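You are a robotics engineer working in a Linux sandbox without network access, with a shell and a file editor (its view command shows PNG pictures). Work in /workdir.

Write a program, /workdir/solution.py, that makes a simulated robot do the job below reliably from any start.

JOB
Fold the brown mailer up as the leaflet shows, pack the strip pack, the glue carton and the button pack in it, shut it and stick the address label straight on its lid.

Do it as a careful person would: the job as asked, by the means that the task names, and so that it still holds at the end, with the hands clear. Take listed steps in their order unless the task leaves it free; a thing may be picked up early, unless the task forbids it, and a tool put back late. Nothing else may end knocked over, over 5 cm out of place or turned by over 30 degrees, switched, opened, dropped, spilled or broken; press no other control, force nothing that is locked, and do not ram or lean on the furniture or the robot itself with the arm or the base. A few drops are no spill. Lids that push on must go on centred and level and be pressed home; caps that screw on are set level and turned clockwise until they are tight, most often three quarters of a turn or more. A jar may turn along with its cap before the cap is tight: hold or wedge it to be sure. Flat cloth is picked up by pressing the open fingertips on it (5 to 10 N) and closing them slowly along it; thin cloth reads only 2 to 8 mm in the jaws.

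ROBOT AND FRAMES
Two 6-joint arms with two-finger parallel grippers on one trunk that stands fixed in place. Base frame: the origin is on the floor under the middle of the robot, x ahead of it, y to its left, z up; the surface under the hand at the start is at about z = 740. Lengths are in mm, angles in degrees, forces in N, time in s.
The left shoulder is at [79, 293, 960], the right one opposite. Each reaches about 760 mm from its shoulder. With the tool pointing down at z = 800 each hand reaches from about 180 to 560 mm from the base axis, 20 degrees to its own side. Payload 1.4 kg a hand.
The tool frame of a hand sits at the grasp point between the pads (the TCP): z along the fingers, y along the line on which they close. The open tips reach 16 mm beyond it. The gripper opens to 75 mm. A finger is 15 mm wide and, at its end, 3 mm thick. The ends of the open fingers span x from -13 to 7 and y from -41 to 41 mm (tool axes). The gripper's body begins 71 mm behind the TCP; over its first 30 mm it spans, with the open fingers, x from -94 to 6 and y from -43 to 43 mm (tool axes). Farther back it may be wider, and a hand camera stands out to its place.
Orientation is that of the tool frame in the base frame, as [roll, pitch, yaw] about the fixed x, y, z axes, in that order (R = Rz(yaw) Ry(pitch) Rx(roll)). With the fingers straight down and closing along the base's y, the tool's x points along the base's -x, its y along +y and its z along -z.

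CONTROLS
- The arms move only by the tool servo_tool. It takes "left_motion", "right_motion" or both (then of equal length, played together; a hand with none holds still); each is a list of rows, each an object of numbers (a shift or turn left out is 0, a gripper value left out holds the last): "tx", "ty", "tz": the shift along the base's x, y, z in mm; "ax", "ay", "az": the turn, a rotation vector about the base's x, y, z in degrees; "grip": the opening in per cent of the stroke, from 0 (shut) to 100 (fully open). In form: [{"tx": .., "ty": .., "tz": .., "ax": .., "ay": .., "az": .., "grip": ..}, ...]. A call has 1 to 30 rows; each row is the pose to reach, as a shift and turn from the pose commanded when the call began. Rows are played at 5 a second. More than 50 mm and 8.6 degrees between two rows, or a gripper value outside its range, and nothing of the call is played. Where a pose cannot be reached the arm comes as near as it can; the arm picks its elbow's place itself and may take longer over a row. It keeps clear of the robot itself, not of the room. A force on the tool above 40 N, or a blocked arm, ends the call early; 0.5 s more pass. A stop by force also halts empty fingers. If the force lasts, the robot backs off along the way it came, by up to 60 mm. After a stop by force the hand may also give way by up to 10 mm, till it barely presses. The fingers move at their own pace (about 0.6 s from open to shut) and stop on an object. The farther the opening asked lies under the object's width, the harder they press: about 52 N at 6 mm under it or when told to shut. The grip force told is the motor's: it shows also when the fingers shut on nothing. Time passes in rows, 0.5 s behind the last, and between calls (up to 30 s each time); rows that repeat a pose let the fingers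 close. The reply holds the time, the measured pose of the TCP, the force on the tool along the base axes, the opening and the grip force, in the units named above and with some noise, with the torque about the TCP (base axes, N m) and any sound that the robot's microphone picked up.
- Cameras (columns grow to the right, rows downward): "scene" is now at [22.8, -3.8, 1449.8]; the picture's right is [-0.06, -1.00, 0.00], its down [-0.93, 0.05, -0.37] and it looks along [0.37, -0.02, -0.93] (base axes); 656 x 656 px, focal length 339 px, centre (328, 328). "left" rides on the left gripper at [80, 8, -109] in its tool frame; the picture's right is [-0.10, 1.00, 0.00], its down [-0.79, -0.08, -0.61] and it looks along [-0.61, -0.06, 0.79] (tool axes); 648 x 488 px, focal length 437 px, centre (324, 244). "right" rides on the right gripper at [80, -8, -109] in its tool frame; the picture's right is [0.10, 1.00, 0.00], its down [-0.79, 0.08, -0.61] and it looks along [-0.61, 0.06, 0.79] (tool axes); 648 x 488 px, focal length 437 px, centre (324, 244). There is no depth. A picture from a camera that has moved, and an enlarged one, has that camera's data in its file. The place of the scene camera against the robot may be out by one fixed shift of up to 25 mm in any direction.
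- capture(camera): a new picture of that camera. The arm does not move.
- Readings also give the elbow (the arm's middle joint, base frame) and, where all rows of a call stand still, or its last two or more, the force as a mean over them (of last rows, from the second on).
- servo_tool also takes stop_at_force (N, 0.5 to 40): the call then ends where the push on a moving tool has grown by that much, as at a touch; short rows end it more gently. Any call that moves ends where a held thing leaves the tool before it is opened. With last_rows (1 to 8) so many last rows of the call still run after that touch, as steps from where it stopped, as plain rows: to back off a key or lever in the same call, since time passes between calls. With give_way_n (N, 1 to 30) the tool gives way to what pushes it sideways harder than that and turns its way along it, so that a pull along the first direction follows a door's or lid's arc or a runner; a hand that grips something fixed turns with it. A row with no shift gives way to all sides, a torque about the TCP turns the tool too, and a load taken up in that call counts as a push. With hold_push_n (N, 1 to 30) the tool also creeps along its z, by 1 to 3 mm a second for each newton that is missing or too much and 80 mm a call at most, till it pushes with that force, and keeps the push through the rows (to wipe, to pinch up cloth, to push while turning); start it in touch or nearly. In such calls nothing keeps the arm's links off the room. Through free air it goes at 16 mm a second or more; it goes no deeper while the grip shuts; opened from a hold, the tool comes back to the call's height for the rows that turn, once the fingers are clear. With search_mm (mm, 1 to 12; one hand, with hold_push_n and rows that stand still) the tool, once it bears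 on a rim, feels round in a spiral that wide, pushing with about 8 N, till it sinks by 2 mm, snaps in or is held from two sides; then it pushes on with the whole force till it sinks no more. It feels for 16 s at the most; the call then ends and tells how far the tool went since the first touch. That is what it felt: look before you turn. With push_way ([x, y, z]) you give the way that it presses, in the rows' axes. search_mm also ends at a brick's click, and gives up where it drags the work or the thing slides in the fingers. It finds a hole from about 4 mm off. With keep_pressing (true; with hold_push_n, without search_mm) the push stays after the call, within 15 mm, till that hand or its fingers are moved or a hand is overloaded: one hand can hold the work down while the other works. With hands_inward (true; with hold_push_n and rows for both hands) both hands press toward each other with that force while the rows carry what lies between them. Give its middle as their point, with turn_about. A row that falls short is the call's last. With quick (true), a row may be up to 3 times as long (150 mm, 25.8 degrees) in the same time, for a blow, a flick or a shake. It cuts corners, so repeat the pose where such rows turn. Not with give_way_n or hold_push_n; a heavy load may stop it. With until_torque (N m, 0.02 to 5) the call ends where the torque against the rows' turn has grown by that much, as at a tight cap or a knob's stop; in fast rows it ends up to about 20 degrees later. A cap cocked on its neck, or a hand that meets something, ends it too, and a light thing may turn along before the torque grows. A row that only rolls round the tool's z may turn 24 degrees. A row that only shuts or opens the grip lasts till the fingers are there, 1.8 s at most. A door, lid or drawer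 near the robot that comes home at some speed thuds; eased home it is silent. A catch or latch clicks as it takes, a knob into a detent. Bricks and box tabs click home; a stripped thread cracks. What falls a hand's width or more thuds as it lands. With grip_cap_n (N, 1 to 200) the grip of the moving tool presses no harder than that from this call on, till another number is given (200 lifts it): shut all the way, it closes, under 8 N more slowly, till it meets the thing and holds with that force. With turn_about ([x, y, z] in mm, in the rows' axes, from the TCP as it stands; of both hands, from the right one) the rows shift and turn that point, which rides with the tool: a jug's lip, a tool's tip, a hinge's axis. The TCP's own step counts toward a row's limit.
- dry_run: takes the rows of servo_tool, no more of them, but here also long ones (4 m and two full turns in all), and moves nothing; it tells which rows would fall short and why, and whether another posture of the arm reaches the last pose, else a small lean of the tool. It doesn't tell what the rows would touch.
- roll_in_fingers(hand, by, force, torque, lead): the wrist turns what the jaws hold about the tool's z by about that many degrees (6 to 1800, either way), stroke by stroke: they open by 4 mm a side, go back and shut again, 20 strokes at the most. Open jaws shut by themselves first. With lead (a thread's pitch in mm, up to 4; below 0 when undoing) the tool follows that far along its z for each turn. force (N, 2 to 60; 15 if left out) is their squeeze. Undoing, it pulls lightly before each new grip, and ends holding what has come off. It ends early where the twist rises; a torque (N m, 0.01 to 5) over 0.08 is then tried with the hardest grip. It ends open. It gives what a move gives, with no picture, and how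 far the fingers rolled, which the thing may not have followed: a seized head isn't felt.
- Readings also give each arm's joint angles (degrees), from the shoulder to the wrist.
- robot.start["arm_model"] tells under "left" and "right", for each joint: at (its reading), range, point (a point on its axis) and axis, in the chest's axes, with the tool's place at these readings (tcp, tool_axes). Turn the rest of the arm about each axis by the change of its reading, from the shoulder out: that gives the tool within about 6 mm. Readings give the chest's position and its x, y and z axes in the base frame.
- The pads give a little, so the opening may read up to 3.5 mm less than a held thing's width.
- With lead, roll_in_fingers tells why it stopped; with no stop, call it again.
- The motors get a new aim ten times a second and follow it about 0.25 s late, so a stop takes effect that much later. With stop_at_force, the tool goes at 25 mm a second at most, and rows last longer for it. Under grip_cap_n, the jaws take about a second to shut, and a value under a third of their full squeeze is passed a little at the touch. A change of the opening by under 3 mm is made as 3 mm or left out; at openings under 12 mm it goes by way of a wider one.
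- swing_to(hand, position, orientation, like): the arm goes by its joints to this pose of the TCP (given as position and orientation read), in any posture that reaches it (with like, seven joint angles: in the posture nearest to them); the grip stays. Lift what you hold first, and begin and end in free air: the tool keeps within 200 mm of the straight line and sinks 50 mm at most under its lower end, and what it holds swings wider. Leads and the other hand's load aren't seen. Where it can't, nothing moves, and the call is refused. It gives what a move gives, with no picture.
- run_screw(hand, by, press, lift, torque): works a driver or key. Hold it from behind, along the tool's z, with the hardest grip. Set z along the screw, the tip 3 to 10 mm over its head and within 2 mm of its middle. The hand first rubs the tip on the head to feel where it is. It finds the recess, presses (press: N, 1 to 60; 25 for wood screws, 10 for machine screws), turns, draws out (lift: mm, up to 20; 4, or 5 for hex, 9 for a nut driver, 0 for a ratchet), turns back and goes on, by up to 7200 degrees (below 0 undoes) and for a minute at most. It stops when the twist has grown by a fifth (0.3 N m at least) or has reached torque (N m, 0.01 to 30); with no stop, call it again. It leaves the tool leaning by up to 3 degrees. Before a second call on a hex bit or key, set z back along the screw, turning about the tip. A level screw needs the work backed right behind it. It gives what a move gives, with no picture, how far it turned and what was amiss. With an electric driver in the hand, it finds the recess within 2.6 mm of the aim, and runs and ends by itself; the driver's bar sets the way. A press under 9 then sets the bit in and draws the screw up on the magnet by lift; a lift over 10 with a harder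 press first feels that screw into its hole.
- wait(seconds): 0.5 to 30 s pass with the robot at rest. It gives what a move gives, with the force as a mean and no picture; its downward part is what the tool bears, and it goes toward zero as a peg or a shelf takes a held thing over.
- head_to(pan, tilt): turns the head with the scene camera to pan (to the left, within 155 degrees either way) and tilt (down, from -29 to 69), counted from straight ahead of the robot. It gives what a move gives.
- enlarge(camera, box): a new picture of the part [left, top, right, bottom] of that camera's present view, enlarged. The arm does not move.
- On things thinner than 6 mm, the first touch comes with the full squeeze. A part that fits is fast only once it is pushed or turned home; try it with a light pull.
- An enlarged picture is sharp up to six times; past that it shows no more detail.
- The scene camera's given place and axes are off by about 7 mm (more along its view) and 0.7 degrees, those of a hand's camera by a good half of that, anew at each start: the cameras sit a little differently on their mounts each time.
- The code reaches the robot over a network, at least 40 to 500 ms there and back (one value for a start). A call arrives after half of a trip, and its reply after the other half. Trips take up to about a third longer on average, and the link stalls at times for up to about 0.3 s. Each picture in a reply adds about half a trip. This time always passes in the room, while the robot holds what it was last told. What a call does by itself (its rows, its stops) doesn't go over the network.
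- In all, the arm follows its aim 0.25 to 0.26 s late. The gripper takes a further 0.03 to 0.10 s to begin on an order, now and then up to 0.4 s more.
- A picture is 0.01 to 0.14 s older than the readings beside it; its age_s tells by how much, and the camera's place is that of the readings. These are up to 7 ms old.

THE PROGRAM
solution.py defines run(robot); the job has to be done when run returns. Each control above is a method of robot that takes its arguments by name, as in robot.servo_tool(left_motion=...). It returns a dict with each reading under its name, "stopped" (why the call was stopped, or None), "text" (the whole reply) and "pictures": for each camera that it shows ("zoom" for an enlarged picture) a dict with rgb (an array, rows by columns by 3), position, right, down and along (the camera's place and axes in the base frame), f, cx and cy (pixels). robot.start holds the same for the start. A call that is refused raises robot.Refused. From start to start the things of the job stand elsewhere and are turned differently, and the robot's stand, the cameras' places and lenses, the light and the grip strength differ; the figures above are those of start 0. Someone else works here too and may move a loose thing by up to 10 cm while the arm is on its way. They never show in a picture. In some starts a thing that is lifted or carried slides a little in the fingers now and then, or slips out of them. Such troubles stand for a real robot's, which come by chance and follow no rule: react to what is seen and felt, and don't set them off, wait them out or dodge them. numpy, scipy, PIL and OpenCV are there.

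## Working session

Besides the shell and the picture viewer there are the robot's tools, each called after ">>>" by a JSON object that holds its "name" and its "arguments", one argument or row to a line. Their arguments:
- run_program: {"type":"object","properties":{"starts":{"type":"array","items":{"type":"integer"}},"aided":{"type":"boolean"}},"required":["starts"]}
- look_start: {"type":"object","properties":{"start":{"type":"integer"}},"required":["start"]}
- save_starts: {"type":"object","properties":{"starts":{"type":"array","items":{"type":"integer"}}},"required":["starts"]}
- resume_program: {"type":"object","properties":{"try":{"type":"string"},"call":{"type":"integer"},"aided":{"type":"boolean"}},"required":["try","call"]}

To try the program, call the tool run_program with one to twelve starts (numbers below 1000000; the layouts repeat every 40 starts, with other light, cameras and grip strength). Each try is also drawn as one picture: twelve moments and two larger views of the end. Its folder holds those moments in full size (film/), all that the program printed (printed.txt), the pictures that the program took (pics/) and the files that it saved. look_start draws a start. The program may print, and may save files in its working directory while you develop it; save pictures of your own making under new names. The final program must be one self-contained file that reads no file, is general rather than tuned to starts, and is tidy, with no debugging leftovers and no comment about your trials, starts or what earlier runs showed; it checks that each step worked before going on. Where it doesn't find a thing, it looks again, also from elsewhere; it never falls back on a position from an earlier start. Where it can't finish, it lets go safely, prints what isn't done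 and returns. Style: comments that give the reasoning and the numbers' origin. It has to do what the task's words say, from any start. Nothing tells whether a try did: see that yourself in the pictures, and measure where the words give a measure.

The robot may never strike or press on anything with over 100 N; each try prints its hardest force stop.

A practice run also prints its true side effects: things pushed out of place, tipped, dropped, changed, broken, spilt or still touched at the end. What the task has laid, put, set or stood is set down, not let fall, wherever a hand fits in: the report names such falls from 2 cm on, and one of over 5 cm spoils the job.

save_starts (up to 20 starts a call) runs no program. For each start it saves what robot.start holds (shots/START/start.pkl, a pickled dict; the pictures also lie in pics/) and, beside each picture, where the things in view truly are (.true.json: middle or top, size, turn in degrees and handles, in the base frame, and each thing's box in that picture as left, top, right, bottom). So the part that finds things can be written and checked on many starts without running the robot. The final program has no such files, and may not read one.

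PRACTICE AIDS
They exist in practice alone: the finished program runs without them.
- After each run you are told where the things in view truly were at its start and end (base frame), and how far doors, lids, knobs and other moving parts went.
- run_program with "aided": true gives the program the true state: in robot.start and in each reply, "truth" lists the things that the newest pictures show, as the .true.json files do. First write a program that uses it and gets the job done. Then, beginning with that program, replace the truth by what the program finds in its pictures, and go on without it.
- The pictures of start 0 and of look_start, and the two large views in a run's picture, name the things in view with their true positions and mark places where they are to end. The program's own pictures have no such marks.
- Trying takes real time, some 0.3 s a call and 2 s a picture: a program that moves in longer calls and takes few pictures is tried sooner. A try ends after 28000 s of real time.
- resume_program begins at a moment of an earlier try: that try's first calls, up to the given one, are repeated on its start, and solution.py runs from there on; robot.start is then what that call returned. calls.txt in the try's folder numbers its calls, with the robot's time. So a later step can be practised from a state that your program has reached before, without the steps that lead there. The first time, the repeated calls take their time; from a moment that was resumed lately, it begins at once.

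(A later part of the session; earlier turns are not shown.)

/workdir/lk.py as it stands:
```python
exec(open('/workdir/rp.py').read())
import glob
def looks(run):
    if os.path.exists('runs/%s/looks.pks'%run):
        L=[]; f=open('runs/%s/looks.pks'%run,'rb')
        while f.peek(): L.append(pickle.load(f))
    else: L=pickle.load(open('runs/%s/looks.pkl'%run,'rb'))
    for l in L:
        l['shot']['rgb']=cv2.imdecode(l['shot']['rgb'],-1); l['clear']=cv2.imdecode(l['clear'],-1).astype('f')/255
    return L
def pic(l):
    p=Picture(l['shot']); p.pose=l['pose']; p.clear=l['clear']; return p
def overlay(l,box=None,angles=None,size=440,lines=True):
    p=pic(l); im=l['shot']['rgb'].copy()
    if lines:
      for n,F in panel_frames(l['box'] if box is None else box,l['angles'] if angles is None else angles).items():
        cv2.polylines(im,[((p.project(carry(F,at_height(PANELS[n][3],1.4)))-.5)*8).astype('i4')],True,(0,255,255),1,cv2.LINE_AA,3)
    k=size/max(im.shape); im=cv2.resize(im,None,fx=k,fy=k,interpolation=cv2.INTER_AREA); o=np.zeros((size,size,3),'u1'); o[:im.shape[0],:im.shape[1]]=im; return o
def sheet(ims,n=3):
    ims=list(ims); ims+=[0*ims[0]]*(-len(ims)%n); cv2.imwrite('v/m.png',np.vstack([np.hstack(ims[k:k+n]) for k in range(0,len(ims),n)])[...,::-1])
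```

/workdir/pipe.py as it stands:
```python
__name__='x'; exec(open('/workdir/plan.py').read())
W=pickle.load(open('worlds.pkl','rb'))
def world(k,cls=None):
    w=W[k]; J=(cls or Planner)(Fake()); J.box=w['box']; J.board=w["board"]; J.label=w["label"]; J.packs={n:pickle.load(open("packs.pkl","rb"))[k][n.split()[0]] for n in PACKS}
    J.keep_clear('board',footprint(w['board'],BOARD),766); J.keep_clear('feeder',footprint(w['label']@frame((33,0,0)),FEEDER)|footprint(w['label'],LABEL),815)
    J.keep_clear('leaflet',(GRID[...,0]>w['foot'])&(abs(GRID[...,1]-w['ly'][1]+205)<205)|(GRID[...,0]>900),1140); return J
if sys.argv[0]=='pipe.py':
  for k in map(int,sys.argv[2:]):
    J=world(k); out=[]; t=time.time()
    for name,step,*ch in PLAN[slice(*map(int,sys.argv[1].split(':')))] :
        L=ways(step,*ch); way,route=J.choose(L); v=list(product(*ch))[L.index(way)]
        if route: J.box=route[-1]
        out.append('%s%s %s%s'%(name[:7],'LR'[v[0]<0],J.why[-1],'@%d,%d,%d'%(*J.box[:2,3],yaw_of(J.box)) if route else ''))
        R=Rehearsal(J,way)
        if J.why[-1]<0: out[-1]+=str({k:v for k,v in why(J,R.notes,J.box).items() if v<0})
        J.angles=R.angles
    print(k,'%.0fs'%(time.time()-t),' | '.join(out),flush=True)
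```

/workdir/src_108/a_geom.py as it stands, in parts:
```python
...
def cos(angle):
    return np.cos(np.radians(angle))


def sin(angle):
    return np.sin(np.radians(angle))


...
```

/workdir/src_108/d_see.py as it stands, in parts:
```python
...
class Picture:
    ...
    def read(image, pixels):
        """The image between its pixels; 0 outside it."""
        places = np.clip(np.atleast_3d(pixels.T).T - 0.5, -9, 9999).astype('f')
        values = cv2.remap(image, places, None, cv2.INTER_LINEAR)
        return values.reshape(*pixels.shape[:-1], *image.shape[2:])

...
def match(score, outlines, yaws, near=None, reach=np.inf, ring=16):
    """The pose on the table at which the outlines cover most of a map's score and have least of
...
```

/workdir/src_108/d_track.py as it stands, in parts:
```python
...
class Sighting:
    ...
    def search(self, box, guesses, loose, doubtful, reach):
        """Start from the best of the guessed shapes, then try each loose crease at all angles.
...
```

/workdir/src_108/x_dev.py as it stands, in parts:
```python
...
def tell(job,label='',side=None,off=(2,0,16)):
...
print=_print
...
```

```bash
cd /workdir && for n in "strip pack" "glue carton" "button pack"; do echo $n; grep -h "packed $n" runs/10[5-9]_start*/tell.txt | sed 's/.*\[//; s/\]//' | python3 -c "
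import sys,numpy as np
a=np.array([list(map(float,l.split())) for l in sys.stdin]); np.set_printoptions(precision=1,suppress=True); print(len(a)); print(np.percentile(a,[0,5,50,95,100],axis=0))"; done; for d in runs/109_start*; do echo $d $(grep -o "[LR]win=[0-9]*" $d/tell.txt | tail -8 | tr '\n' ' '); done; cat pk.py; ls runs/109_start77/pics | tail -8
```

```text
strip pack
23
[[  8.1  45.9 -70.1  55.1]
 [  8.4  46.9 -68.3  56.9]
 [ 13.5  51.5 -63.8  61.7]
 [ 18.8  60.1 -58.1  67.9]
 [ 19.8  63.3 -52.2  76.1]]
glue carton
24
[[-28.9   1.7 -22.7  69.8]
 [-28.3   2.9 -22.2  70.3]
 [-26.4   4.9 -17.2  75.4]
 [-24.    7.7  -9.   84.2]
 [-20.9  12.4  -2.6  90.3]]
button pack
22
[[-58.5  -5.5 -83.8 -34.2]
 [-57.5  -1.9 -82.5 -32.5]
 [-51.3   4.6 -73.  -29.9]
 [-38.6  18.2 -70.6 -26.4]
 [-37.6  18.5 -62.7 -17.9]]
runs/109_start110 Rwin=43 Rwin=72 Rwin=94 Rwin=113 Rwin=129 Rwin=172 Rwin=100 Rwin=101
runs/109_start65 Rwin=85 Rwin=88 Rwin=92 Rwin=111 Rwin=131 Rwin=172 Rwin=103 Rwin=104
runs/109_start67 Rwin=36 Rwin=70 Rwin=92 Rwin=112 Rwin=128 Rwin=172 Rwin=91 Rwin=92
runs/109_start68 Rwin=36 Rwin=71 Rwin=92 Rwin=111 Rwin=128 Rwin=172 Rwin=100 Rwin=100
runs/109_start69 Rwin=37 Rwin=71 Rwin=95 Rwin=113 Rwin=129 Rwin=172 Rwin=101 Rwin=101
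runs/109_start71 Rwin=37 Rwin=70 Rwin=92 Rwin=110 Rwin=129 Rwin=172 Rwin=100 Rwin=103
runs/109_start73 Rwin=86 Rwin=93 Rwin=112 Rwin=132 Rwin=172 Rwin=92 Rwin=95 Rwin=95
runs/109_start74 Rwin=39 Rwin=72 Rwin=95 Rwin=114 Rwin=128 Rwin=172 Rwin=98 Rwin=98
runs/109_start75 Rwin=84 Rwin=87 Rwin=94 Rwin=109 Rwin=129 Rwin=172 Rwin=103 Rwin=103
runs/109_start77 Rwin=8 Rwin=5 Rwin= Rwin=4 Rwin= Lwin=2 Lwin=8 Lwin=2
runs/109_start79
runs/109_start93 Rwin=30 Rwin=69 Rwin=96 Rwin=115 Rwin=133 Rwin=172 Rwin=100 Rwin=103
exec(open('/workdir/lk.py').read())
import json
J=at('104_start64',1448); ims=[]
for n,names in ((556,['strip pack']),(589,['strip pack','glue carton']),(613,['glue carton']),(634,['button pack']),(657,list(PACKS))):
    j=json.load(open(f'runs/104_start64/pics/{n}_zoom.json')); rgb=cv2.imread(f'runs/104_start64/pics/{n}_zoom.png')[...,::-1].copy()
    j=j.get('camera',j) if isinstance(j.get('camera'),dict) else j
    if n==556: __builtins__.print(j)
    shot=dict(j,rgb=rgb); p=Picture(shot); p.pose=p.given@J.scene_error; im=rgb.copy()
    for name in names:
        p.clear[:]=1; ok=J.spot_pack(name,p,raised(J.box,CARD),110)
        mk=pack_colour(name,p.rgb/J.cards[None]); cv2.drawContours(im,cv2.findContours(mk.astype('u1'),0,1)[0],-1,(0,255,0),1)
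        if ok:
            u,v,_=carry(inv(J.box)@J.packs[name],at_height(rectangle(*PACKS[name][:2]),0)).T; __builtins__.print(n,name,np.array([u.min(),u.max(),v.min(),v.max()]))
            cv2.polylines(im,[p.project(carry(J.packs[name],at_height(rectangle(*PACKS[name][:2]),16))).astype('i4')],True,(255,0,0),1)
        else: __builtins__.print(n,name,'no')
    k=440/max(im.shape); im=cv2.resize(im,None,fx=k,fy=k); o=np.zeros((440,440,3),'u1'); o[:im.shape[0],:im.shape[1]]=im; ims.append(o)
sheet(ims)
682_zoom.json
682_zoom.png
683_zoom.json
683_zoom.png
695_zoom.json
695_zoom.png
696_zoom.json
696_zoom.pnggrep: runs/109_start79/tell.txt: No such file or directory
```

```bash
cd /workdir && for s in 74 68 93 65 67 69 71 73 75 110; do echo "--- $s"; grep -v "^label\|^cpu\|ALL DONE" runs/109_start$s/printed.txt | cut -c1-160; done; grep -n -B7 -A2 "not between\|does not come down" runs/109_start74/tell.txt | cut -c1-200
```

```text
--- 74
Folding back: the wing is not between the fingers
Packing the button pack: the button pack is not between the fingers
Shutting the lid: the lid does not come down
--- 68
--- 93
--- 65
--- 67
--- 69
--- 71
--- 73
--- 75
--- 110
FAILED Refused('the controller broke the call off; the robot may have moved') [2487, 2351, 2286, 2276, 2257, 618, 614, 2413, 478, 2420, 492, 67, 53]
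62-   leg [380.5 127.5  12.5] [391.9 132.   10.9]
63-== 420.1 Folding back (-1, (186, 10, -24), (24, 17)) (-29, 10)
64-428 hold [-10.2   6.9  -2.7] F25 back=33
65-436 under [-0.4  1.2  1.3] F25 lid=-0
66-440 up [ -7.2 -21.7 -35.4] F27 box[396.4 134.4  12.6   5. ] Rbe=24 Rwin=7 back=94
67-  !! 442.2 stopped in row 6 (left hand): the force on the tool passed its limit at 40 N (the readings are from after the 
68-443 pinched 0.0 [ -0.  -10.5  -7.4] F27 box[397.4 135.   12.4   0. ] Rbe=9 back=33 Rwin=1
69:Folding back: the wing is not between the fingers
70-    445.8  [[0, -1, -2, 2, 0, -1], [0, 1, -2, 1, -2, -1], [-1, -1, -5], [-10, -2, 2]] []
71-   465 [396. 135.  12.] back=33  
--
320-== 1423.3 Packing the button pack ('button pack', 10, np.int64(20)) (32,)
321-   grasp button pack [503.4 447.4 749. ] -6.681929681365057e-16 0 20
322-    button pack ([506.0, 447.0, 757.0], [56.0, 42.0, 16.0], -13.0, 0, [749.0, 765.0])
323-1443 room 16 16 
324-1445 over pack [-4.4 -1.4  0.3]
325-1448 at pack [-2.9  0.  16.8]
326-1452 gripped 0.0 [-4.3  0.6  2.1]
327:Packing the button pack: the button pack is not between the fingers
328-    1452.4  [[0, 3, 1, -1, 0, 0], [0, 0, 0, 0, 0, 0], [1, 1, 9], [0, 0, 1]] []
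329-   1459 [437.  30.  -2.]   
--
429-== 1951.5 Shutting the lid (1, 28, -10, 25) (30,)
430-1967 on wall [ 4.6 -0.6 10.3] box[445.9  26.   23.7   0. ]
431-1968 hold [ 8.5 -2.   4.8] F24
432-1975 touch [-3.  -0.6  2.3] F24 tuck=49 lid=-1
433-1976 7 53 lag [-0.4  0.4  0.9] off [6.1 1.6 7.9]  F23 tuck=70 lid=4
434-1978 14 65 lag [-1.6  0.4  1.1] off [5.2 1.8 8.5]  F25 tuck=79 lid=8
435-1979 21 76 lag [-9.5 -3.5 -0.8] off [-0.5 -0.3  8.1]  F24 tuck=45 lid=6
436:Shutting the lid: the lid does not come down
437-    1980.1  [[0, 3, 3, 0, -4, 2], [0, 8, 4, 4, 17, -4], [3, -2, 12], [-4, 0, 25]] []
438-   1995 [444.  27.  24.] lid=4 tuck=43  
```

```bash
cd /workdir && cat > t45.py <<'E'
import re,glob,numpy as np
np.set_printoptions(precision=0,suppress=True,linewidth=200)
vec=lambda s:np.array(list(map(float,re.search(r'\[([^\]]*)\]',s)[1].split())))
R=lambda a:np.array([[np.cos(a),-np.sin(a)],[np.sin(a),np.cos(a)]])
P={'strip pack':((31,0),90),'glue carton':((-11,27),90),'button pack':((-22,-52),180)}
out={k:[] for k in P}
for d in sorted(glob.glob('runs/10[89]_start*')):
    try: L=open(d+'/tell.txt').read().split('\n')
    except: continue
    psi=0; c=None
    for i,l in enumerate(L):
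        m=re.search(r'box\[([^\]]*)\]',l)
        if m: psi=float(m[1].split()[2])
        m=re.match(r"== \S+ Packing the (\w+ \w+) \('[^']*', (-?\d+), (?:np.int64\()?(\d+)",l)
        if m: c=dict(name=m[1],proll=int(m[3]))
        if not c: continue
        if l.startswith('   grasp'):
            c['at']=vec(l); t=l.split(']')[1].split(); c['ryaw'],c['tilt'],c['roll']=round(float(t[0])),int(t[1]),int(t[2])
            m=re.search(r'\], (-?[\d.]+), ',L[i+1].split('], [')[-2]+'], '+L[i+1].split('], ')[2]+', ') if '(' in L[i+1] else None
            try: c['pyaw']=float(L[i+1].split('], ')[2].split(',')[0])
            except: c['pyaw']=None
        if re.match(r'\d+ gripped',l): c['g']=R(np.radians(psi))@vec(l)[:2]
        if re.match(r'\d+ low',l): c['low']=vec(l)
        if re.match(r'\d+ down',l): c['down']=vec(l)
        if l.startswith('   packed') and 'down' in c and 'g' in c:
            e=vec(l); c['err']=np.array([e[:2].mean(),e[2:].mean()])-P[c['name']][0]; c['size']=np.array([e[1]-e[0],e[3]-e[2]]); c['d']=d[5:]; out[c['name']].append(c); c=None
for k,v in out.items():
    print(k)
    for c in v: print(' ',c['d'],c['at'][:2],c['pyaw'],c['tilt'],c['roll'],c['proll'],'g',c['g'],'low',c['low'][:2],'down',c['down'][:2],'err',c['err'],c['size'])
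E
python3 t45.py
```

```text
strip pack
  108_start45 [384. 519.] 14.0 0 20 17 g [-1.  0.] low [-3.  1.] down [ 3. -2.] err [ 8. -3.] [ 38. 125.]
  108_start46 [456. 335.] -151.0 0 20 24 g [ 1. -1.] low [-2.  3.] down [-1.  1.] err [ 1. -1.] [ 38. 126.]
  108_start48 [330. 329.] 122.0 0 20 17 g [-1.  1.] low [-4.  0.] down [-0. -2.] err [ 1. -3.] [ 36. 125.]
  108_start49 [582. 577.] -18.0 0 45 17 g [7. 0.] low [-5.  1.] down [18. -6.] err [ 7. 12.] [ 50. 128.]
  108_start51 [490. 444.] -32.0 0 20 17 g [ 0. -2.] low [-3.  0.] down [-1. -2.] err [ 2. -2.] [ 36. 125.]
  108_start53 [372. 442.] 59.0 0 20 17 g [-1. -1.] low [-2.  0.] down [ 0. -2.] err [ 2. -7.] [ 36. 125.]
  108_start55 [678. 353.] -59.0 -18 30 24 g [ 3. -3.] low [-3. -0.] down [ 1. -2.] err [3. 3.] [ 38. 126.]
  108_start57 [626. 456.] -2.0 0 30 17 g [3. 3.] low [-1.  3.] down [ 7. -2.] err [4. 3.] [ 48. 128.]
  108_start59 [555. 349.] 134.0 0 20 17 g [ 0. -2.] low [-2.  1.] down [-0.  0.] err [1. 3.] [ 40. 126.]
  108_start62 [642. 383.] -20.0 0 35 17 g [ 2. -0.] low [-4. -1.] down [ 7. -0.] err [5. 5.] [ 39. 126.]
  108_start63 [592. 260.] 159.0 0 20 17 g [1. 0.] low [-3.  1.] down [-0. -1.] err [-4.  1.] [ 37. 125.]
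  108_start76 [611. 338.] -90.0 -18 20 17 g [1. 3.] low [-5.  2.] down [-3.  0.] err [ 1. -2.] [ 37. 125.]
  109_start110 [658. 314.] -103.0 18 20 17 g [-1.  0.] low [-3.  2.] down [ 6. -4.] err [-4. -0.] [ 39. 126.]
  109_start65 [495. 406.] 20.0 0 20 17 g [-0. -1.] low [-3.  1.] down [-0. -1.] err [ 1. -1.] [ 37. 125.]
  109_start67 [457. 337.] 128.0 0 20 17 g [-2.  1.] low [-3.  3.] down [-0.  0.] err [-3. -1.] [ 39. 126.]
  109_start68 [447. 560.] -55.0 0 20 17 g [-1. -0.] low [-3. -1.] down [ 0. -3.] err [ 3. -6.] [ 37. 125.]
  109_start69 [439. 416.] 142.0 0 20 17 g [-2. -1.] low [-5.  3.] down [-4.  2.] err [ 0. -4.] [ 36. 125.]
  109_start71 [430. 401.] 125.0 0 20 17 g [-1.  0.] low [-4.  0.] down [-2. -3.] err [ 4. -4.] [ 36. 125.]
  109_start73 [400. 460.] 113.0 0 20 17 g [ 0. -0.] low [-6. -2.] down [-2. -4.] err [ 6. -2.] [ 36. 125.]
  109_start74 [537. 593.] -13.0 -6 20 17 g [-2. -6.] low [-4.  2.] down [-2.  1.] err [ 1. -3.] [ 36. 125.]
  109_start75 [388. 427.] 128.0 0 20 17 g [-3.  0.] low [-3. -2.] down [-2. -3.] err [-1. -2.] [ 37. 125.]
  109_start77 [631. 368.] 179.0 0 30 17 g [4. 2.] low [-5.  2.] down [ 3. -4.] err [6. 1.] [ 47. 128.]
  109_start93 [370. 446.] 59.0 0 20 17 g [-1.  0.] low [-3. -1.] down [-1. -2.] err [ 2. -1.] [ 37. 125.]
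glue carton
  108_start45 [402. 447.] 14.0 0 20 17 g [0. 0.] low [-2.  2.] down [-2.  2.] err [-1.  4.] [30. 92.]
  108_start46 [437. 410.] -161.0 0 15 17 g [1. 6.] low [-1.  1.] down [-2.  1.] err [-0.  2.] [34. 93.]
  108_start48 [394. 369.] 122.0 0 20 17 g [-2. -1.] low [-4. -0.] down [-4.  0.] err [ 2. -0.] [30. 92.]
  108_start49 [562. 505.] -18.0 0 25 17 g [1. 1.] low [-4. -1.] down [-3.  1.] err [2. 3.] [31. 92.]
  108_start51 [453. 376.] -32.0 0 20 17 g [-1. -2.] low [-3. -3.] down [-2. -2.] err [1. 4.] [32. 92.]
  108_start53 [439. 406.] 59.0 0 20 17 g [-2.  0.] low [-3.  1.] down [-2. -0.] err [-3. -2.] [31. 92.]
  108_start55 [609. 317.] -64.0 -6 20 17 g [-6. -3.] low [-2. -1.] down [-1. -1.] err [-0.  0.] [30. 92.]
  108_start57 [623. 382.] -2.0 0 25 17 g [3. 1.] low [-2.  2.] down [-3.  2.] err [-1.  6.] [31. 92.]
  108_start59 [610. 404.] 134.0 0 40 17 g [ 4. -1.] low [-4.  0.] down [-0.  4.] err [ 3. -3.] [32. 93.]
  108_start62 [617. 312.] -21.0 0 25 17 g [2. 0.] low [-4. -1.] down [-3.  1.] err [1. 5.] [32. 93.]
  108_start63 [621. 329.] 159.0 0 25 17 g [ 1. -3.] low [-3.  0.] down [-4.  0.] err [0. 3.] [31. 92.]
  108_start76 [537. 337.] -90.0 -6 20 15 g [-8. -1.] low [-4.  0.] down [-4.  2.] err [-0. 17.] [33. 93.]
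  108_start76 [387. 162.] -94.0 -6 15 17 g [ 1. -3.] low [-3.  1.] down [-4.  0.] err [7. 0.] [33. 93.]
  109_start110 [584. 331.] -103.0 6 20 17 g [-7.  2.] low [-3.  1.] down [-4.  1.] err [ 0. -1.] [31. 92.]
  109_start65 [522. 335.] 20.0 0 20 17 g [1. 0.] low [-1. -0.] down [-2. -1.] err [-1.  4.] [32. 92.]
  109_start67 [518. 382.] 128.0 0 20 17 g [-1. -2.] low [-3.  2.] down [-4.  1.] err [0. 5.] [31. 92.]
  109_start68 [387. 514.] -55.0 0 20 17 g [ 1. -3.] low [-3. -0.] down [-4. -1.] err [-1.  5.] [30. 92.]
  109_start69 [487. 474.] 142.0 0 20 17 g [-1. -0.] low [-5.  0.] down [-4.  1.] err [ 0. -3.] [32. 92.]
  109_start71 [491. 443.] 125.0 0 20 17 g [-2.  0.] low [-3.  2.] down [-3.  2.] err [ 1. -2.] [30. 92.]
  109_start73 [470. 488.] 113.0 0 20 17 g [-0.  0.] low [-4. -1.] down [-6. -0.] err [2. 2.] [32. 92.]
  109_start74 [521. 520.] -13.0 0 20 17 g [-1.  2.] low [-3.  2.] down [-4.  2.] err [-0.  1.] [30. 92.]
  109_start75 [447. 473.] 128.0 0 20 17 g [-2. -1.] low [-1.  0.] down [-3.  1.] err [-0.  2.] [32. 92.]
  109_start77 [628. 360.] 177.0 0 30 17 g [ 4. -0.] low [-1.  3.] down [-1.  3.] err [ 1. 11.] [35. 93.]
  109_start93 [437. 409.] 59.0 0 20 17 g [-2.  1.] low [-4. -1.] down [-4. -0.] err [1. 0.] [30. 92.]
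button pack
  108_start45 [419. 372.] 14.0 0 20 20 g [ 1. -0.] low [-1.  2.] down [-1.  2.] err [9. 3.] [56. 43.]
  108_start46 [411. 446.] -160.0 0 20 20 g [1. 1.] low [-0.  2.] down [-1.  2.] err [-1.  2.] [56. 42.]
  108_start48 [457. 409.] 122.0 0 20 20 g [-0. -1.] low [-3.  1.] down [-4.  2.] err [-2. -2.] [56. 43.]
  108_start49 [538. 434.] -17.0 0 20 20 g [2. 1.] low [-3.  0.] down [-4.  1.] err [-8. -2.] [56. 43.]
  108_start51 [413. 314.] -32.0 0 20 20 g [-2. -1.] low [-0. -2.] down [-3. -2.] err [-7. -4.] [57. 43.]
  108_start53 [502. 366.] 59.0 0 20 17 g [0. 3.] low [-2. -0.] down [-3.  0.] err [-4. -1.] [57. 43.]
  108_start55 [540. 285.] -64.0 0 20 20 g [ 1. -0.] low [-1.  2.] down [-1.  1.] err [-1.  1.] [57. 43.]
  108_start57 [626. 382.] -2.0 0 25 17 g [3. 2.] low [1. 1.] down [-0.  2.] err [-4.  3.] [57. 44.]
  108_start59 [667. 452.] 134.0 0 45 24 g [6. 0.] low [-2.  0.] down [-2. -1.] err [-5. -3.] [43. 57.]
  108_start62 [590. 243.] -21.0 0 25 24 g [ 3. -0.] low [-2. -1.] down [-0. -1.] err [-1. 12.] [58. 45.]
  108_start63 [645. 404.] 159.0 0 35 24 g [ 1. -2.] low [-3.  1.] down [ 2. -1.] err [2. 2.] [58. 45.]
  108_start76 [461. 340.] -90.0 0 25 24 g [ 3. -0.] low [-2.  2.] down [2. 0.] err [ 2. -3.] [43. 56.]
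  109_start110 [509. 348.] -103.0 0 10 17 g [-1.  1.] low [-1.  1.] down [-2.  0.] err [12.  2.] [57. 43.]
  109_start65 [548. 264.] 20.0 0 20 20 g [ 1. -1.] low [0. 0.] down [-1.  1.] err [-2.  1.] [56. 42.]
  109_start67 [578. 429.] 128.0 -6 20 20 g [-5. -5.] low [-1.  0.] down [-2.  0.] err [-5.  0.] [57. 43.]
  109_start68 [325. 472.] -55.0 0 20 20 g [-1. -0.] low [-3.  1.] down [-4.  1.] err [-2.  1.] [56. 43.]
  109_start69 [531. 535.] 142.0 -6 20 20 g [-3. -2.] low [-3.  2.] down [-3.  4.] err [3. 1.] [56. 42.]
  109_start71 [552. 488.] 125.0 -6 20 20 g [-8. -1.] low [-4.  1.] down [-4.  1.] err [12. -0.] [56. 42.]
  109_start73 [538. 526.] 113.0 6 10 17 g [-6. -1.] low [-3.  2.] down [-0.  2.] err [-4.  0.] [57. 43.]
  109_start74 [526. 504.] -13.0 0 20 17 g [-1.  1.] low [-4.  1.] down [-4.  1.] err [1. 0.] [56. 42.]
  109_start75 [506. 520.] 128.0 0 20 20 g [-1. -2.] low [-4. -3.] down [-3. -1.] err [ 2. -0.] [56. 42.]
  109_start93 [501. 370.] 59.0 0 20 17 g [0. 4.] low [-2.  1.] down [-2. -0.] err [-4. -0.] [57. 43.]
```

```bash
cd /workdir && for d in runs/109_start*; do [ -f $d/tell.txt ] && echo $d $(for k in Ltop Linn Lout Rtop Rinn Rout front back lid tuck; do grep -v "^   " $d/tell.txt | grep -o " $k=[-0-9]*" | tail -1; done) $(grep -o "Pressing the first side wall down (-\?1" $d/tell.txt| tail -c 4); done; sed -n 262,276p runs/109_start77/tell.txt | cut -c1-170; cat lk.py | head -30; cat rp.py smoke3.py
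```

```text
runs/109_start110 Ltop=86 Linn=92 Lout=90 Rtop=89 Rinn=91 Rout=90 front=89 back=91 lid=91 tuck=89 (1
runs/109_start65 Ltop=89 Linn=91 Lout=90 Rtop=89 Rinn=90 Rout=90 front=89 back=91 lid=91 tuck=89 (1
runs/109_start67 Ltop=89 Linn=92 Lout=90 Rtop=92 Rinn=87 Rout=90 front=89 back=91 lid=91 tuck=89 (1
runs/109_start68 Ltop=88 Linn=92 Lout=90 Rtop=91 Rinn=88 Rout=90 front=89 back=90 lid=91 tuck=89 (1
runs/109_start69 Ltop=89 Linn=91 Lout=90 Rtop=91 Rinn=89 Rout=90 front=89 back=91 lid=90 tuck=89 (1
runs/109_start71 Ltop=89 Linn=90 Lout=90 Rtop=92 Rinn=87 Rout=90 front=89 back=91 lid=91 tuck=89 (1
runs/109_start73 Ltop=88 Linn=91 Lout=90 Rtop=89 Rinn=90 Rout=90 front=89 back=91 lid=91 tuck=88 (1
runs/109_start74 Ltop=85 Linn=95 Lout=90 Rtop=89 Rinn=92 Rout=90 front=90 back=91 lid=91 tuck=89 (1
runs/109_start75 Ltop=89 Linn=91 Lout=90 Rtop=92 Rinn=87 Rout=90 front=90 back=91 lid=91 tuck=89 (1
runs/109_start77 Ltop=90 Linn=90 Lout=90 Rtop=80 Rinn=99 Rout=90 front=89 back=90 lid=0 (1
runs/109_start93 Ltop=90 Linn=90 Lout=90 Rtop=89 Rinn=90 Rout=90 front=88 back=91 lid=91 tuck=89 (1
1238 out [-1.8  1.  -7.3]
   1252 [357. 153.  13.] Rout=90 Rtop=81 Rinn=99  
1265 gripped 2.2 [-2.6  1.4 -2.1] box[364.8 151.1  12.8   0. ]
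   shift (1, (30, 0)) 61
   1279 [389.  63.  13.]   
   leg [387.1  63.2  13.1] [388.7  63.3  13.3]
1290 gripped 2.3 [ 0.8  2.  -1.8] box[398.9  61.1  13.1   1. ]
   shift (1, (30, 0)) 65
   1304 [428.   1.  -3.]   
   leg [427.1   3.2  -2.9] [428.    1.2  -3. ]
== 1304.5 Pressing the first side wall down (1,) (-28, 45)
1313 astride [-4.6 -1.9  1. ] box[438.6  -0.8  -2.9   0. ]
1317 home [-10.8  -2.7  -6.4] Linn=90 Ltop=90
1320 out [-0.6 -1.6 -5.4]
   1326 [428.   1.  -3.]   
exec(open('/workdir/rp.py').read())
import glob
def looks(run):
    if os.path.exists('runs/%s/looks.pks'%run):
        L=[]; f=open('runs/%s/looks.pks'%run,'rb')
        while f.peek(): L.append(pickle.load(f))
    else: L=pickle.load(open('runs/%s/looks.pkl'%run,'rb'))
    for l in L:
        l['shot']['rgb']=cv2.imdecode(l['shot']['rgb'],-1); l['clear']=cv2.imdecode(l['clear'],-1).astype('f')/255
    return L
def pic(l):
    p=Picture(l['shot']); p.pose=l['pose']; p.clear=l['clear']; return p
def overlay(l,box=None,angles=None,size=440,lines=True):
    p=pic(l); im=l['shot']['rgb'].copy()
    if lines:
      for n,F in panel_frames(l['box'] if box is None else box,l['angles'] if angles is None else angles).items():
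        cv2.polylines(im,[((p.project(carry(F,at_height(PANELS[n][3],1.4)))-.5)*8).astype('i4')],True,(0,255,255),1,cv2.LINE_AA,3)
    k=size/max(im.shape); im=cv2.resize(im,None,fx=k,fy=k,interpolation=cv2.INTER_AREA); o=np.zeros((size,size,3),'u1'); o[:im.shape[0],:im.shape[1]]=im; return o
def sheet(ims,n=3):
    ims=list(ims); ims+=[0*ims[0]]*(-len(ims)%n); cv2.imwrite('v/m.png',np.vstack([np.hstack(ims[k:k+n]) for k in range(0,len(ims),n)])[...,::-1])
__name__='x'; import sys; exec(open('/workdir/pipe.py').read())
def at(run,t):
    J=back(Fake(),run,t); J.actual=J.pose; J.gap=lambda s:3; J.look=lambda *a:None; return J
# whole job with a fake robot: is every step feasible in these layouts?
__name__='x'; import sys; exec(open('/workdir/pipe.py').read())
out=[]
def print(*a,_p=__builtins__.print,**k):
    if a[0]=='==': out.append('%s%s'%(a[2].replace('Folding ','')[:9],a[4][-1]) if a[4][-1]<4 else '.')
    elif a[0]=='   leg': out.append('>')
    elif not str(a[0]).startswith('   '): out.append('['+' '.join(map(str,a))+']')
class J2(Job):
    def actual(s,side): return s.pose(side)
    def expect(s,c,t):
        if not c and not re.search('between the fingers|slipped|caught|missed|come down',t): raise Failed(t)
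    def gap(s,side): return 30 if len(s.arms[side].load) else 3
    def look(s,*a): pass
    def seat(s,side): Folder.seat(s,side); s.locked=(*s.locked,side)
    def pick(s,name): s.grasp(name); s.done=(*s.done,name); s.arms[1].load=np.array([(x,y,z) for x,y in rectangle(*PACKS[name][:2]) for z in (0,16)])
    done=()
    def packed(s,name): return name in s.done
    def labelled(s): return 'label' in s.done
    def take_label(s): s.done=(*s.done,'label')
Folder_seat=Folder.seat
for k in map(int,sys.argv[1:]):
    J=world(k,J2); J.reading=dict(J.reading); t=time.time(); del out[:]
    J.park(1,-1)
    try: J.fold(); out.append('P'); J.pack(); out.append('C'); J.close(); out.append('L'); J.stick_label()
    except Failed as e: out.append('FAILED %s'%e)
    __builtins__.print(k,'%.0fs'%(time.time()-t),' '.join(out),flush=True)
```

```bash
cd /workdir && cat src/d_see.py
```

```text
# ---------------------------------------------------------------- pictures

def along_edges(outline, step):
    """Points along a convex outline and the outward normals there."""
    points, normals = [], []
    for a, b, normal in zip(outline, np.roll(outline, -1, 0), outward(outline)):
        count = int(norm(b - a) / step)
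        points += [a + (b - a) * (k + 0.5) / count for k in range(count)]
        normals += [normal] * count
    return np.array(points), np.array(normals)


def cut_edges(name):
    """Points and normals along those edges of a panel that are no creases."""
    points, normals = along_edges(PANELS[name][3], 4)
    beyond = at_height(points + 2 * normals, 0)
    cut = np.all([slab_distance(np.eye(4), other, 0, beyond) > 0 for *_, other in PANELS.values()], 0)
    u, v = np.abs(points.T)
    cut &= (v > 13) | (name != 'front')                 # the thumb notch
    cut &= (v < 257) | (np.abs(u - 35.5) > 15)          # the tabs
    return at_height(points[cut], CARD), at_height(normals[cut], 0)


EDGES = {name: cut_edges(name) for name in PANELS}
RIM, RIM_NORMALS = (np.vstack(part) for part in zip(*EDGES.values()))


class Picture:
    """What a camera saw, where that camera was, and which pixels the arms leave clear."""

    def __init__(self, shot, side=None):
        self.camera = side
        self.rgb = cv2.GaussianBlur(shot['rgb'].astype('f'), (0, 0), 0.7)
        self.brown = self.rgb @ np.float32([1.15, 0, -1])
        self.clear = np.ones_like(self.brown)
        self.focal, self.centre = shot['f'], np.array([shot['cx'], shot['cy']])
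        axes = np.array([shot['right'], shot['down'], shot['along']]).T
        self.given = self.pose = frame(shot['position'], turn(turn_vector(axes)))

    def project(self, points, pose=None):
        local = carry(inv(self.pose if pose is None else pose), points)
        return local[..., :2] / np.maximum(local[..., 2:], 1) * self.focal + self.centre

    def hide(self, centres, radii):
        depths = carry(inv(self.pose), centres)[:, 2]
        for pixel, depth, radius in zip(self.project(centres), depths, radii):
            if depth > 1.5 * radius:
                # A ball looks larger toward the rim of a wide picture.
                slant = np.hypot(1, norm(pixel - self.centre) / self.focal)
                cv2.circle(self.clear, pixel.astype(int).tolist(),
                           int(min(slant, 2) * radius * self.focal / depth), 0, -1)

    @staticmethod
    def read(image, pixels):
        """The image between its pixels; 0 outside it."""
        places = np.clip(np.atleast_3d(pixels.T).T - 0.5, -9, 9999).astype('f')
        values = cv2.remap(image, places, None, cv2.INTER_LINEAR)
        return values.reshape(*pixels.shape[:-1], *image.shape[2:])

    def from_above(self, image, z):
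        """The image as a map over GRID, right for what lies at this height."""
        return self.read(image, self.project(at_height(GRID, z)))

    def behind(self, points):
        """The places on the table that these points hide."""
        rays = points - self.pose[:3, 3]
        return points + rays * (TABLE - points[..., 2:]) / rays[..., 2:]

    def steps(self, image, points, normals, reach):
        """Where the image falls most steeply across each edge point, within reach pixels:
        those pixels, the directions across the edge, and the steepness."""
        pixels = self.project(points)
        across = self.project(points + np.cross(normals, (0, 0, 1))) - pixels
        across = across[:, ::-1] * [1, -1] / (norm(across, axis=1)[:, None] + 1e-9)
        across *= np.sign(np.sum(across * (self.project(points + normals) - pixels), 1))[:, None]
        offsets = np.arange(-reach - 1, reach + 1.1, 0.5)
        lines = pixels[:, None] + offsets[:, None] * across[:, None]
        values, clear = self.read(image, lines), self.read(self.clear, lines) > 0.99
        fall = (values[:, :-2] - values[:, 2:]) * (clear[:, :-2] & clear[:, 2:])
        before, here, after = fall[:, :-2], fall[:, 1:-1], fall[:, 2:]
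        # Of two clear steps the nearer one is taken.
        worth = np.minimum(here, 0.6 * np.percentile(here.max(1), 90)) * (1 - 0.3 * np.abs(offsets[2:-2]) / reach)
        pick = np.arange(len(points)), np.argmax(worth * (here >= np.maximum(before, after)), 1)
        fine = (after - before)[pick] / np.maximum(2 * (2 * here - before - after)[pick], 1e-3)
        return (pixels + (offsets[2:-2][pick[1]] + np.clip(fine, -1, 1) / 2)[:, None] * across, across,
                here[pick] * clear[:, len(offsets) // 2])


def match(score, outlines, yaws, near=None, reach=np.inf, ring=16):
    """The pose on the table at which the outlines cover most of a map's score and have least of
    it round them, and the mean score by which they do."""
    half = int((max(norm(outline, axis=1).max() for outline in outlines) + ring) / CELL) + 2
    allowed = near is None or norm(GRID - near[:2, 3], axis=2) < reach
    best = (-np.inf, None)
    for yaw in yaws:
        stamp = np.zeros((2 * half + 1,) * 2, 'f')
        for outline in outlines:
            corners = outline @ turn((0, 0, yaw))[:2, :2].T / CELL + half
            cv2.fillConvexPoly(stamp, np.round(8 * corners[:, ::-1]).astype('i4'), 1, shift=3)
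        stamp = 2 * stamp - cv2.dilate(stamp, np.ones((2 * int(ring / CELL) + 1,) * 2))
        fit = cv2.filter2D(score.astype('f'), -1, stamp, borderType=cv2.BORDER_CONSTANT)
        fit = np.where(allowed, fit / np.abs(stamp).sum(), -1)
        if fit.max() > best[0]:
            best = (fit.max(), flat(*GRID[np.unravel_index(fit.argmax(), fit.shape)], yaw))
    return best[::-1]


def find_blank(picture, near=None):
    """The flat blank's pose to some millimetres, as this picture has it."""
    brown, clear = (picture.from_above(image, TABLE + CARD) for image in (picture.brown, picture.clear))
    card = np.percentile(picture.brown, 98)
    score = np.clip(4 * brown / card - 2, -1, 1) * clear
    outlines = [outline for *_, outline in PANELS.values()]
    if near is None:
        near = match(score, outlines, range(0, 360, 6))[0]
    return match(score, outlines, yaw_of(near) + np.arange(-10, 11, 2), near, 80)[0]


def align(picture, box):
    """Move the picture's camera until the flat blank's edges lie where it shows them. Returns the
    weights of that pose's six errors, or None if the edges do not fit."""
    start = picture.pose = box @ inv(find_blank(picture, box)) @ picture.pose
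    points, normals, change = carry(box, RIM), RIM_NORMALS @ box[:3, :3].T, np.zeros(6)
    for reach in (30, 20, 12, 6, 4, 3):
        pixels, across, steep = picture.steps(picture.brown, points, normals, reach)
        seen = steep > 0.25 * np.percentile(steep, 95)
        if seen.sum() < 60:
            return None

        def misses(change):
            off = picture.project(points[seen], nudged(start, change)) - pixels[seen]
            return np.r_[np.sum(off * across[seen], 1), change * np.repeat([0.01, 0.03], 3) * reach]

        fit = least_squares(misses, change, loss='cauchy', f_scale=reach / 5)
        change, picture.pose = fit.x, nudged(start, fit.x)
    if np.sum(np.abs(fit.fun) < 1) < 0.7 * picture.read(picture.clear, picture.project(points)).sum():
        return None
    # However sharp the picture, the arm's model holds only to 0.5 mm and 0.1 degrees.
    spread = inv(fit.jac.T @ fit.jac) + np.diag(np.repeat([0.3, 0.01], 3))
    return np.linalg.cholesky(inv(spread)).T


def footprint(pose, outline):
    return slab_distance(pose, outline, 0, at_height(GRID, pose[2, 3])) < CELL / 2


# ---------------------------------------------------------------- looking round, calibration

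BOARD, BOARD_TOP = rectangle(150, 230), TABLE + 9
LABEL, FEEDER, FEEDER_TOP = rectangle(100, 62), rectangle(120, 118), TABLE + 75
# Expected sizes of an arm's errors: joint offsets, sag, the foot's and the camera's shift and turn.
ERROR_SIZES = np.array([[3] * 6, [0.5] * 6, [12, 12, 12, 1, 1, 1], [3, 3, 3, 0.5, 0.5, 0.5]])


class Eyes(Rig):

    def picture(self, side=None, around=None):
        """A hand camera's picture, or the scene camera's, enlarged round the given points."""
        if side:
            arm = self.arms[side]
            picture = Picture(self.robot.capture(camera=arm.name)['pictures'][arm.name], side)
            picture.pose = arm.camera(arm.joints(self.reading), picture.given)
        elif around is None:
            picture = self.overview = Picture(self.robot.capture(camera='scene')['pictures']['scene'])
            picture.pose = picture.given @ self.scene_error
        else:
            pixels, size = self.overview.project(np.reshape(around, (-1, 3))), self.overview.brown.shape[::-1]
            low, high = np.clip([pixels.min(0), pixels.max(0)], 0, size).astype(int).tolist()
            picture = Picture(self.robot.enlarge(camera='scene', box=low + high)['pictures']['zoom'])
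            picture.pose = picture.given @ self.scene_error
        plate = [(x, y, 862) for x, y in ((165, 420), (165, -420), (60, -420), (60, 420))]
        if not side:
            cv2.fillConvexPoly(picture.clear, picture.project(plate).astype('i4'), 0)
        for s, arm in self.arms.items():
            (centres,), radii = arm.balls(arm.joints(self.reading), self.reading[arm.name + '_finger_gap'])
            near = (radii < 15) | (s != side)
            picture.hide(centres[near], radii[near] * 1.15 + 3)
        return picture

    def step_aside(self, *sides):
        """Out of the scene camera's view of board and feeder."""
        for side in sides:
            self.travel(side, mirrored(side, tool((250, 580, TABLE + 200), (0, 0, -1), (-1, 0, 0))), 60)
            self.anchor(side)

    def survey(self):
        """Find the flat blank, and map what the hands and the mailer must keep clear of."""
        self.step_aside(LEFT, RIGHT)
        for tilt in (62, 54, 68):
            self.robot.head_to(pan=0, tilt=tilt)
            self.box = find_blank(self.picture())
            picture = self.picture(around=carry(self.box, RIM * 1.12))
            self.box = find_blank(picture, self.box)
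            weights = align(picture, self.box)
            if weights is not None and self.map_obstacles():
                return inv(self.box) @ picture.pose, weights, picture.given
        raise Failed('the mailer, the board or the label was not found')

    def map_obstacles(self):
        picture = self.overview
        clear = picture.from_above(picture.clear, TABLE) > 0.99
        colour = picture.from_above(picture.rgb, TABLE)
        mailer = np.any([footprint(self.box, outline) for *_, outline in PANELS.values()], 0)
        # The card serves as the measure of brightness and colour cast.
        card = self.cards[None] = np.median(colour[mailer & clear], 0)
        beside = clear & (distance_transform_edt(~mailer) > 2)
        # Where the plate does not hide the table's near edge, the lighter floor shows before it.
        xs, middle = GRID[:, 0, 0], beside & (np.abs(GRID[..., 1]) < 280)
        blue = np.array([np.median(row[free]) if free.sum() > 10 else 0 for row, free in zip(colour[..., 2], middle)])
        floor = (blue > 1.4 * np.median(blue[(xs > 280) & (xs < 340)])) & (xs > 212) & (xs < GRID[mailer, 0].min())
        self.table_edge = xs[floor].max(initial=0) + 8
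        # What stands upright is drawn out away from the camera, so the leaflet and the wall are
        # the pale patches that reach the map's far end, and their near rim is their foot.
        patches = label_patches(beside & (colour[..., 2] > 0.9 * card[2]))[0]
        self.keep_clear('leaflet', binary_fill_holes(np.isin(patches, patches[-1]) & (patches > 0)), TABLE + 400)
        beside &= self.obstacles['leaflet'][0] > 8
        light = np.clip(6 * (picture.rgb / card).mean(2) - 2.7, -1, 1)
        self.board, board_fit = match(np.where(beside, picture.from_above(light, BOARD_TOP), -1),
                                      [BOARD], range(0, 180, 4))
        self.keep_clear('board', footprint(self.board, BOARD), BOARD_TOP + 17)
        return board_fit > 0.65 and self.find_label(picture)

    def find_label(self, picture):
        """Look for the label on its feeder, anywhere but on the mailer, the board or the leaflet."""
        white = cv2.morphologyEx(picture.rgb[..., 2] / self.cards[None][2], cv2.MORPH_CLOSE, np.ones((5, 5)))
        white = picture.from_above(np.clip(3 * white - 3, -1, 1), FEEDER_TOP)
        beside = ((picture.from_above(picture.clear, TABLE) > 0.99) & (self.obstacles['leaflet'][0] > 8)
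                  & (self.obstacles['board'][0] > 20) & ~footprint(self.box, rectangle(2 * FLOOR_U, 2 * FLOOR_V)))
        beside = on_map(beside, picture.behind(at_height(GRID, FEEDER_TOP)))
        label, fit = match(np.where(beside, white, -1), [LABEL], range(-90, 90, 4))
        if fit > 0.65:
            self.note_label(raised(label, FEEDER_TOP - TABLE))
        return fit > 0.65

    def note_label(self, pose):
        """It hangs over the feeder's near edge."""
        self.label = pose
        self.keep_clear('feeder', footprint(pose @ frame((33, 0, 0)), FEEDER) | footprint(pose, LABEL), FEEDER_TOP)

    def viewpoints(self, side, count):
        """Postures, as unlike each other as can be, from which the hand's camera sees the blank."""
        arm, dice = self.arms[side], np.random.default_rng(0)
        picture = Picture(self.robot.start['pictures'][arm.name])
        mount = inv(arm.nominal(arm.joints(self.robot.start))[0][0]) @ picture.given
        rim, poses = carry(self.box, RIM), []
        while len(poses) < 600:
            sideways, forward, bearing, distance = dice.uniform((-10, -5, 0, 260), (55, 45, 360, 360))
            pose = mirrored(side, tool((0, 0, 0), lean(sideways, forward), (cos(bearing), sin(bearing), 0)))
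            camera = pose @ mount
            # The fingers fill the lower half of the picture.
            pose = frame(rim[dice.integers(len(rim))] - carry(camera, (0, -distance / 4, distance))) @ pose
            inside = np.abs(picture.project(rim, pose @ mount) / picture.centre - (1, 0.5)) < (0.85, 0.4)
            if camera[2, 2] < -0.75 and inside.all(1).sum() > 120:
                poses.append(pose)
        postures, miss = arm.solve(poses)
        good = (miss < 1) & (np.min(list(self.room(side, postures, 75).values()), 0) > 50)
        postures = postures[good & np.all((postures > arm.limits[0] + 8) & (postures < arm.limits[1] - 8), 1)]
        chosen = [np.argmin(norm(postures - postures.mean(0), axis=1))]
        while len(chosen) < count:
            apart = norm((postures[:, None] - postures[chosen]) / postures.std(0), axis=2)
            chosen.append(np.argmax(apart.min(1)))
        return postures[chosen]

    def calibrate(self, scene):
        """The hands stand up to 30 mm and 6 degrees from where they are read. Each camera's pose
        over the flat blank is measured in many postures, and the arms' errors are fitted to it."""
        box, views = self.box, {LEFT: [], RIGHT: []}
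        for side, arm in self.arms.items():
            postures, colours = list(self.viewpoints(side, 10)), []
            while postures:
                q = postures.pop(np.argmin(norm(postures - arm.aim, axis=1)))
                try:
                    self.travel(side, arm.true(q)[0][0], 75)
                except Failed:
                    self.anchor(side)
                    continue
                self.stay(side, rows=1)
                picture = self.picture(side)
                weights = align(picture, box)
                if weights is not None:
                    card = picture.project(carry(box, RIM - 15 * RIM_NORMALS))
                    colours += list(picture.read(picture.rgb, card)[picture.read(picture.clear, card) > 0.99])
                    views[side].append((inv(box) @ picture.pose, weights, picture.given, arm.joints(self.reading)))
            if len(views[side]) < 6:
                raise Failed(f'the {arm.name} camera did not find the flat mailer')
            self.cards[side] = np.median(colours, 0)
            self.step_aside(side)
        return self.fit_errors(box, scene, views)

    def fit_errors(self, box, scene, views):
        def off(place, camera, view):
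            error = inv(place @ view[0]) @ camera
            return view[1] @ np.r_[error[:3, 3], turn_vector(error[:3, :3])]

        def misses(x):
            place = box @ flat(*x[:3], 0)
            wrong = inv(scene[2]) @ place @ scene[0]
            parts = [wrong[:3, 3] / 16, turn_vector(wrong[:3, :3]) / 0.7, x[3:]]
            for (side, arm), error in zip(self.arms.items(), x[3:].reshape(2, 4, 6) * ERROR_SIZES):
                *_, given, q = zip(*views[side])
                cameras = arm.camera(np.array(q), np.array(given), error)
                parts += [off(place, camera, view) for camera, view in zip(cameras, views[side])]
            return np.concatenate(parts)

        fit = least_squares(misses, np.zeros(51), loss='soft_l1', f_scale=2, ftol=1e-3)
        fit = least_squares(misses, fit.x, loss='cauchy', f_scale=3, ftol=1e-4)
        for arm, error in zip(self.arms.values(), fit.x[3:].reshape(2, 4, 6) * ERROR_SIZES):
            arm.error = error
        self.box = box @ flat(*fit.x[:3], 0)
        self.scene_error = inv(scene[2]) @ self.box @ scene[0]
        return fit.fun[54:]
```

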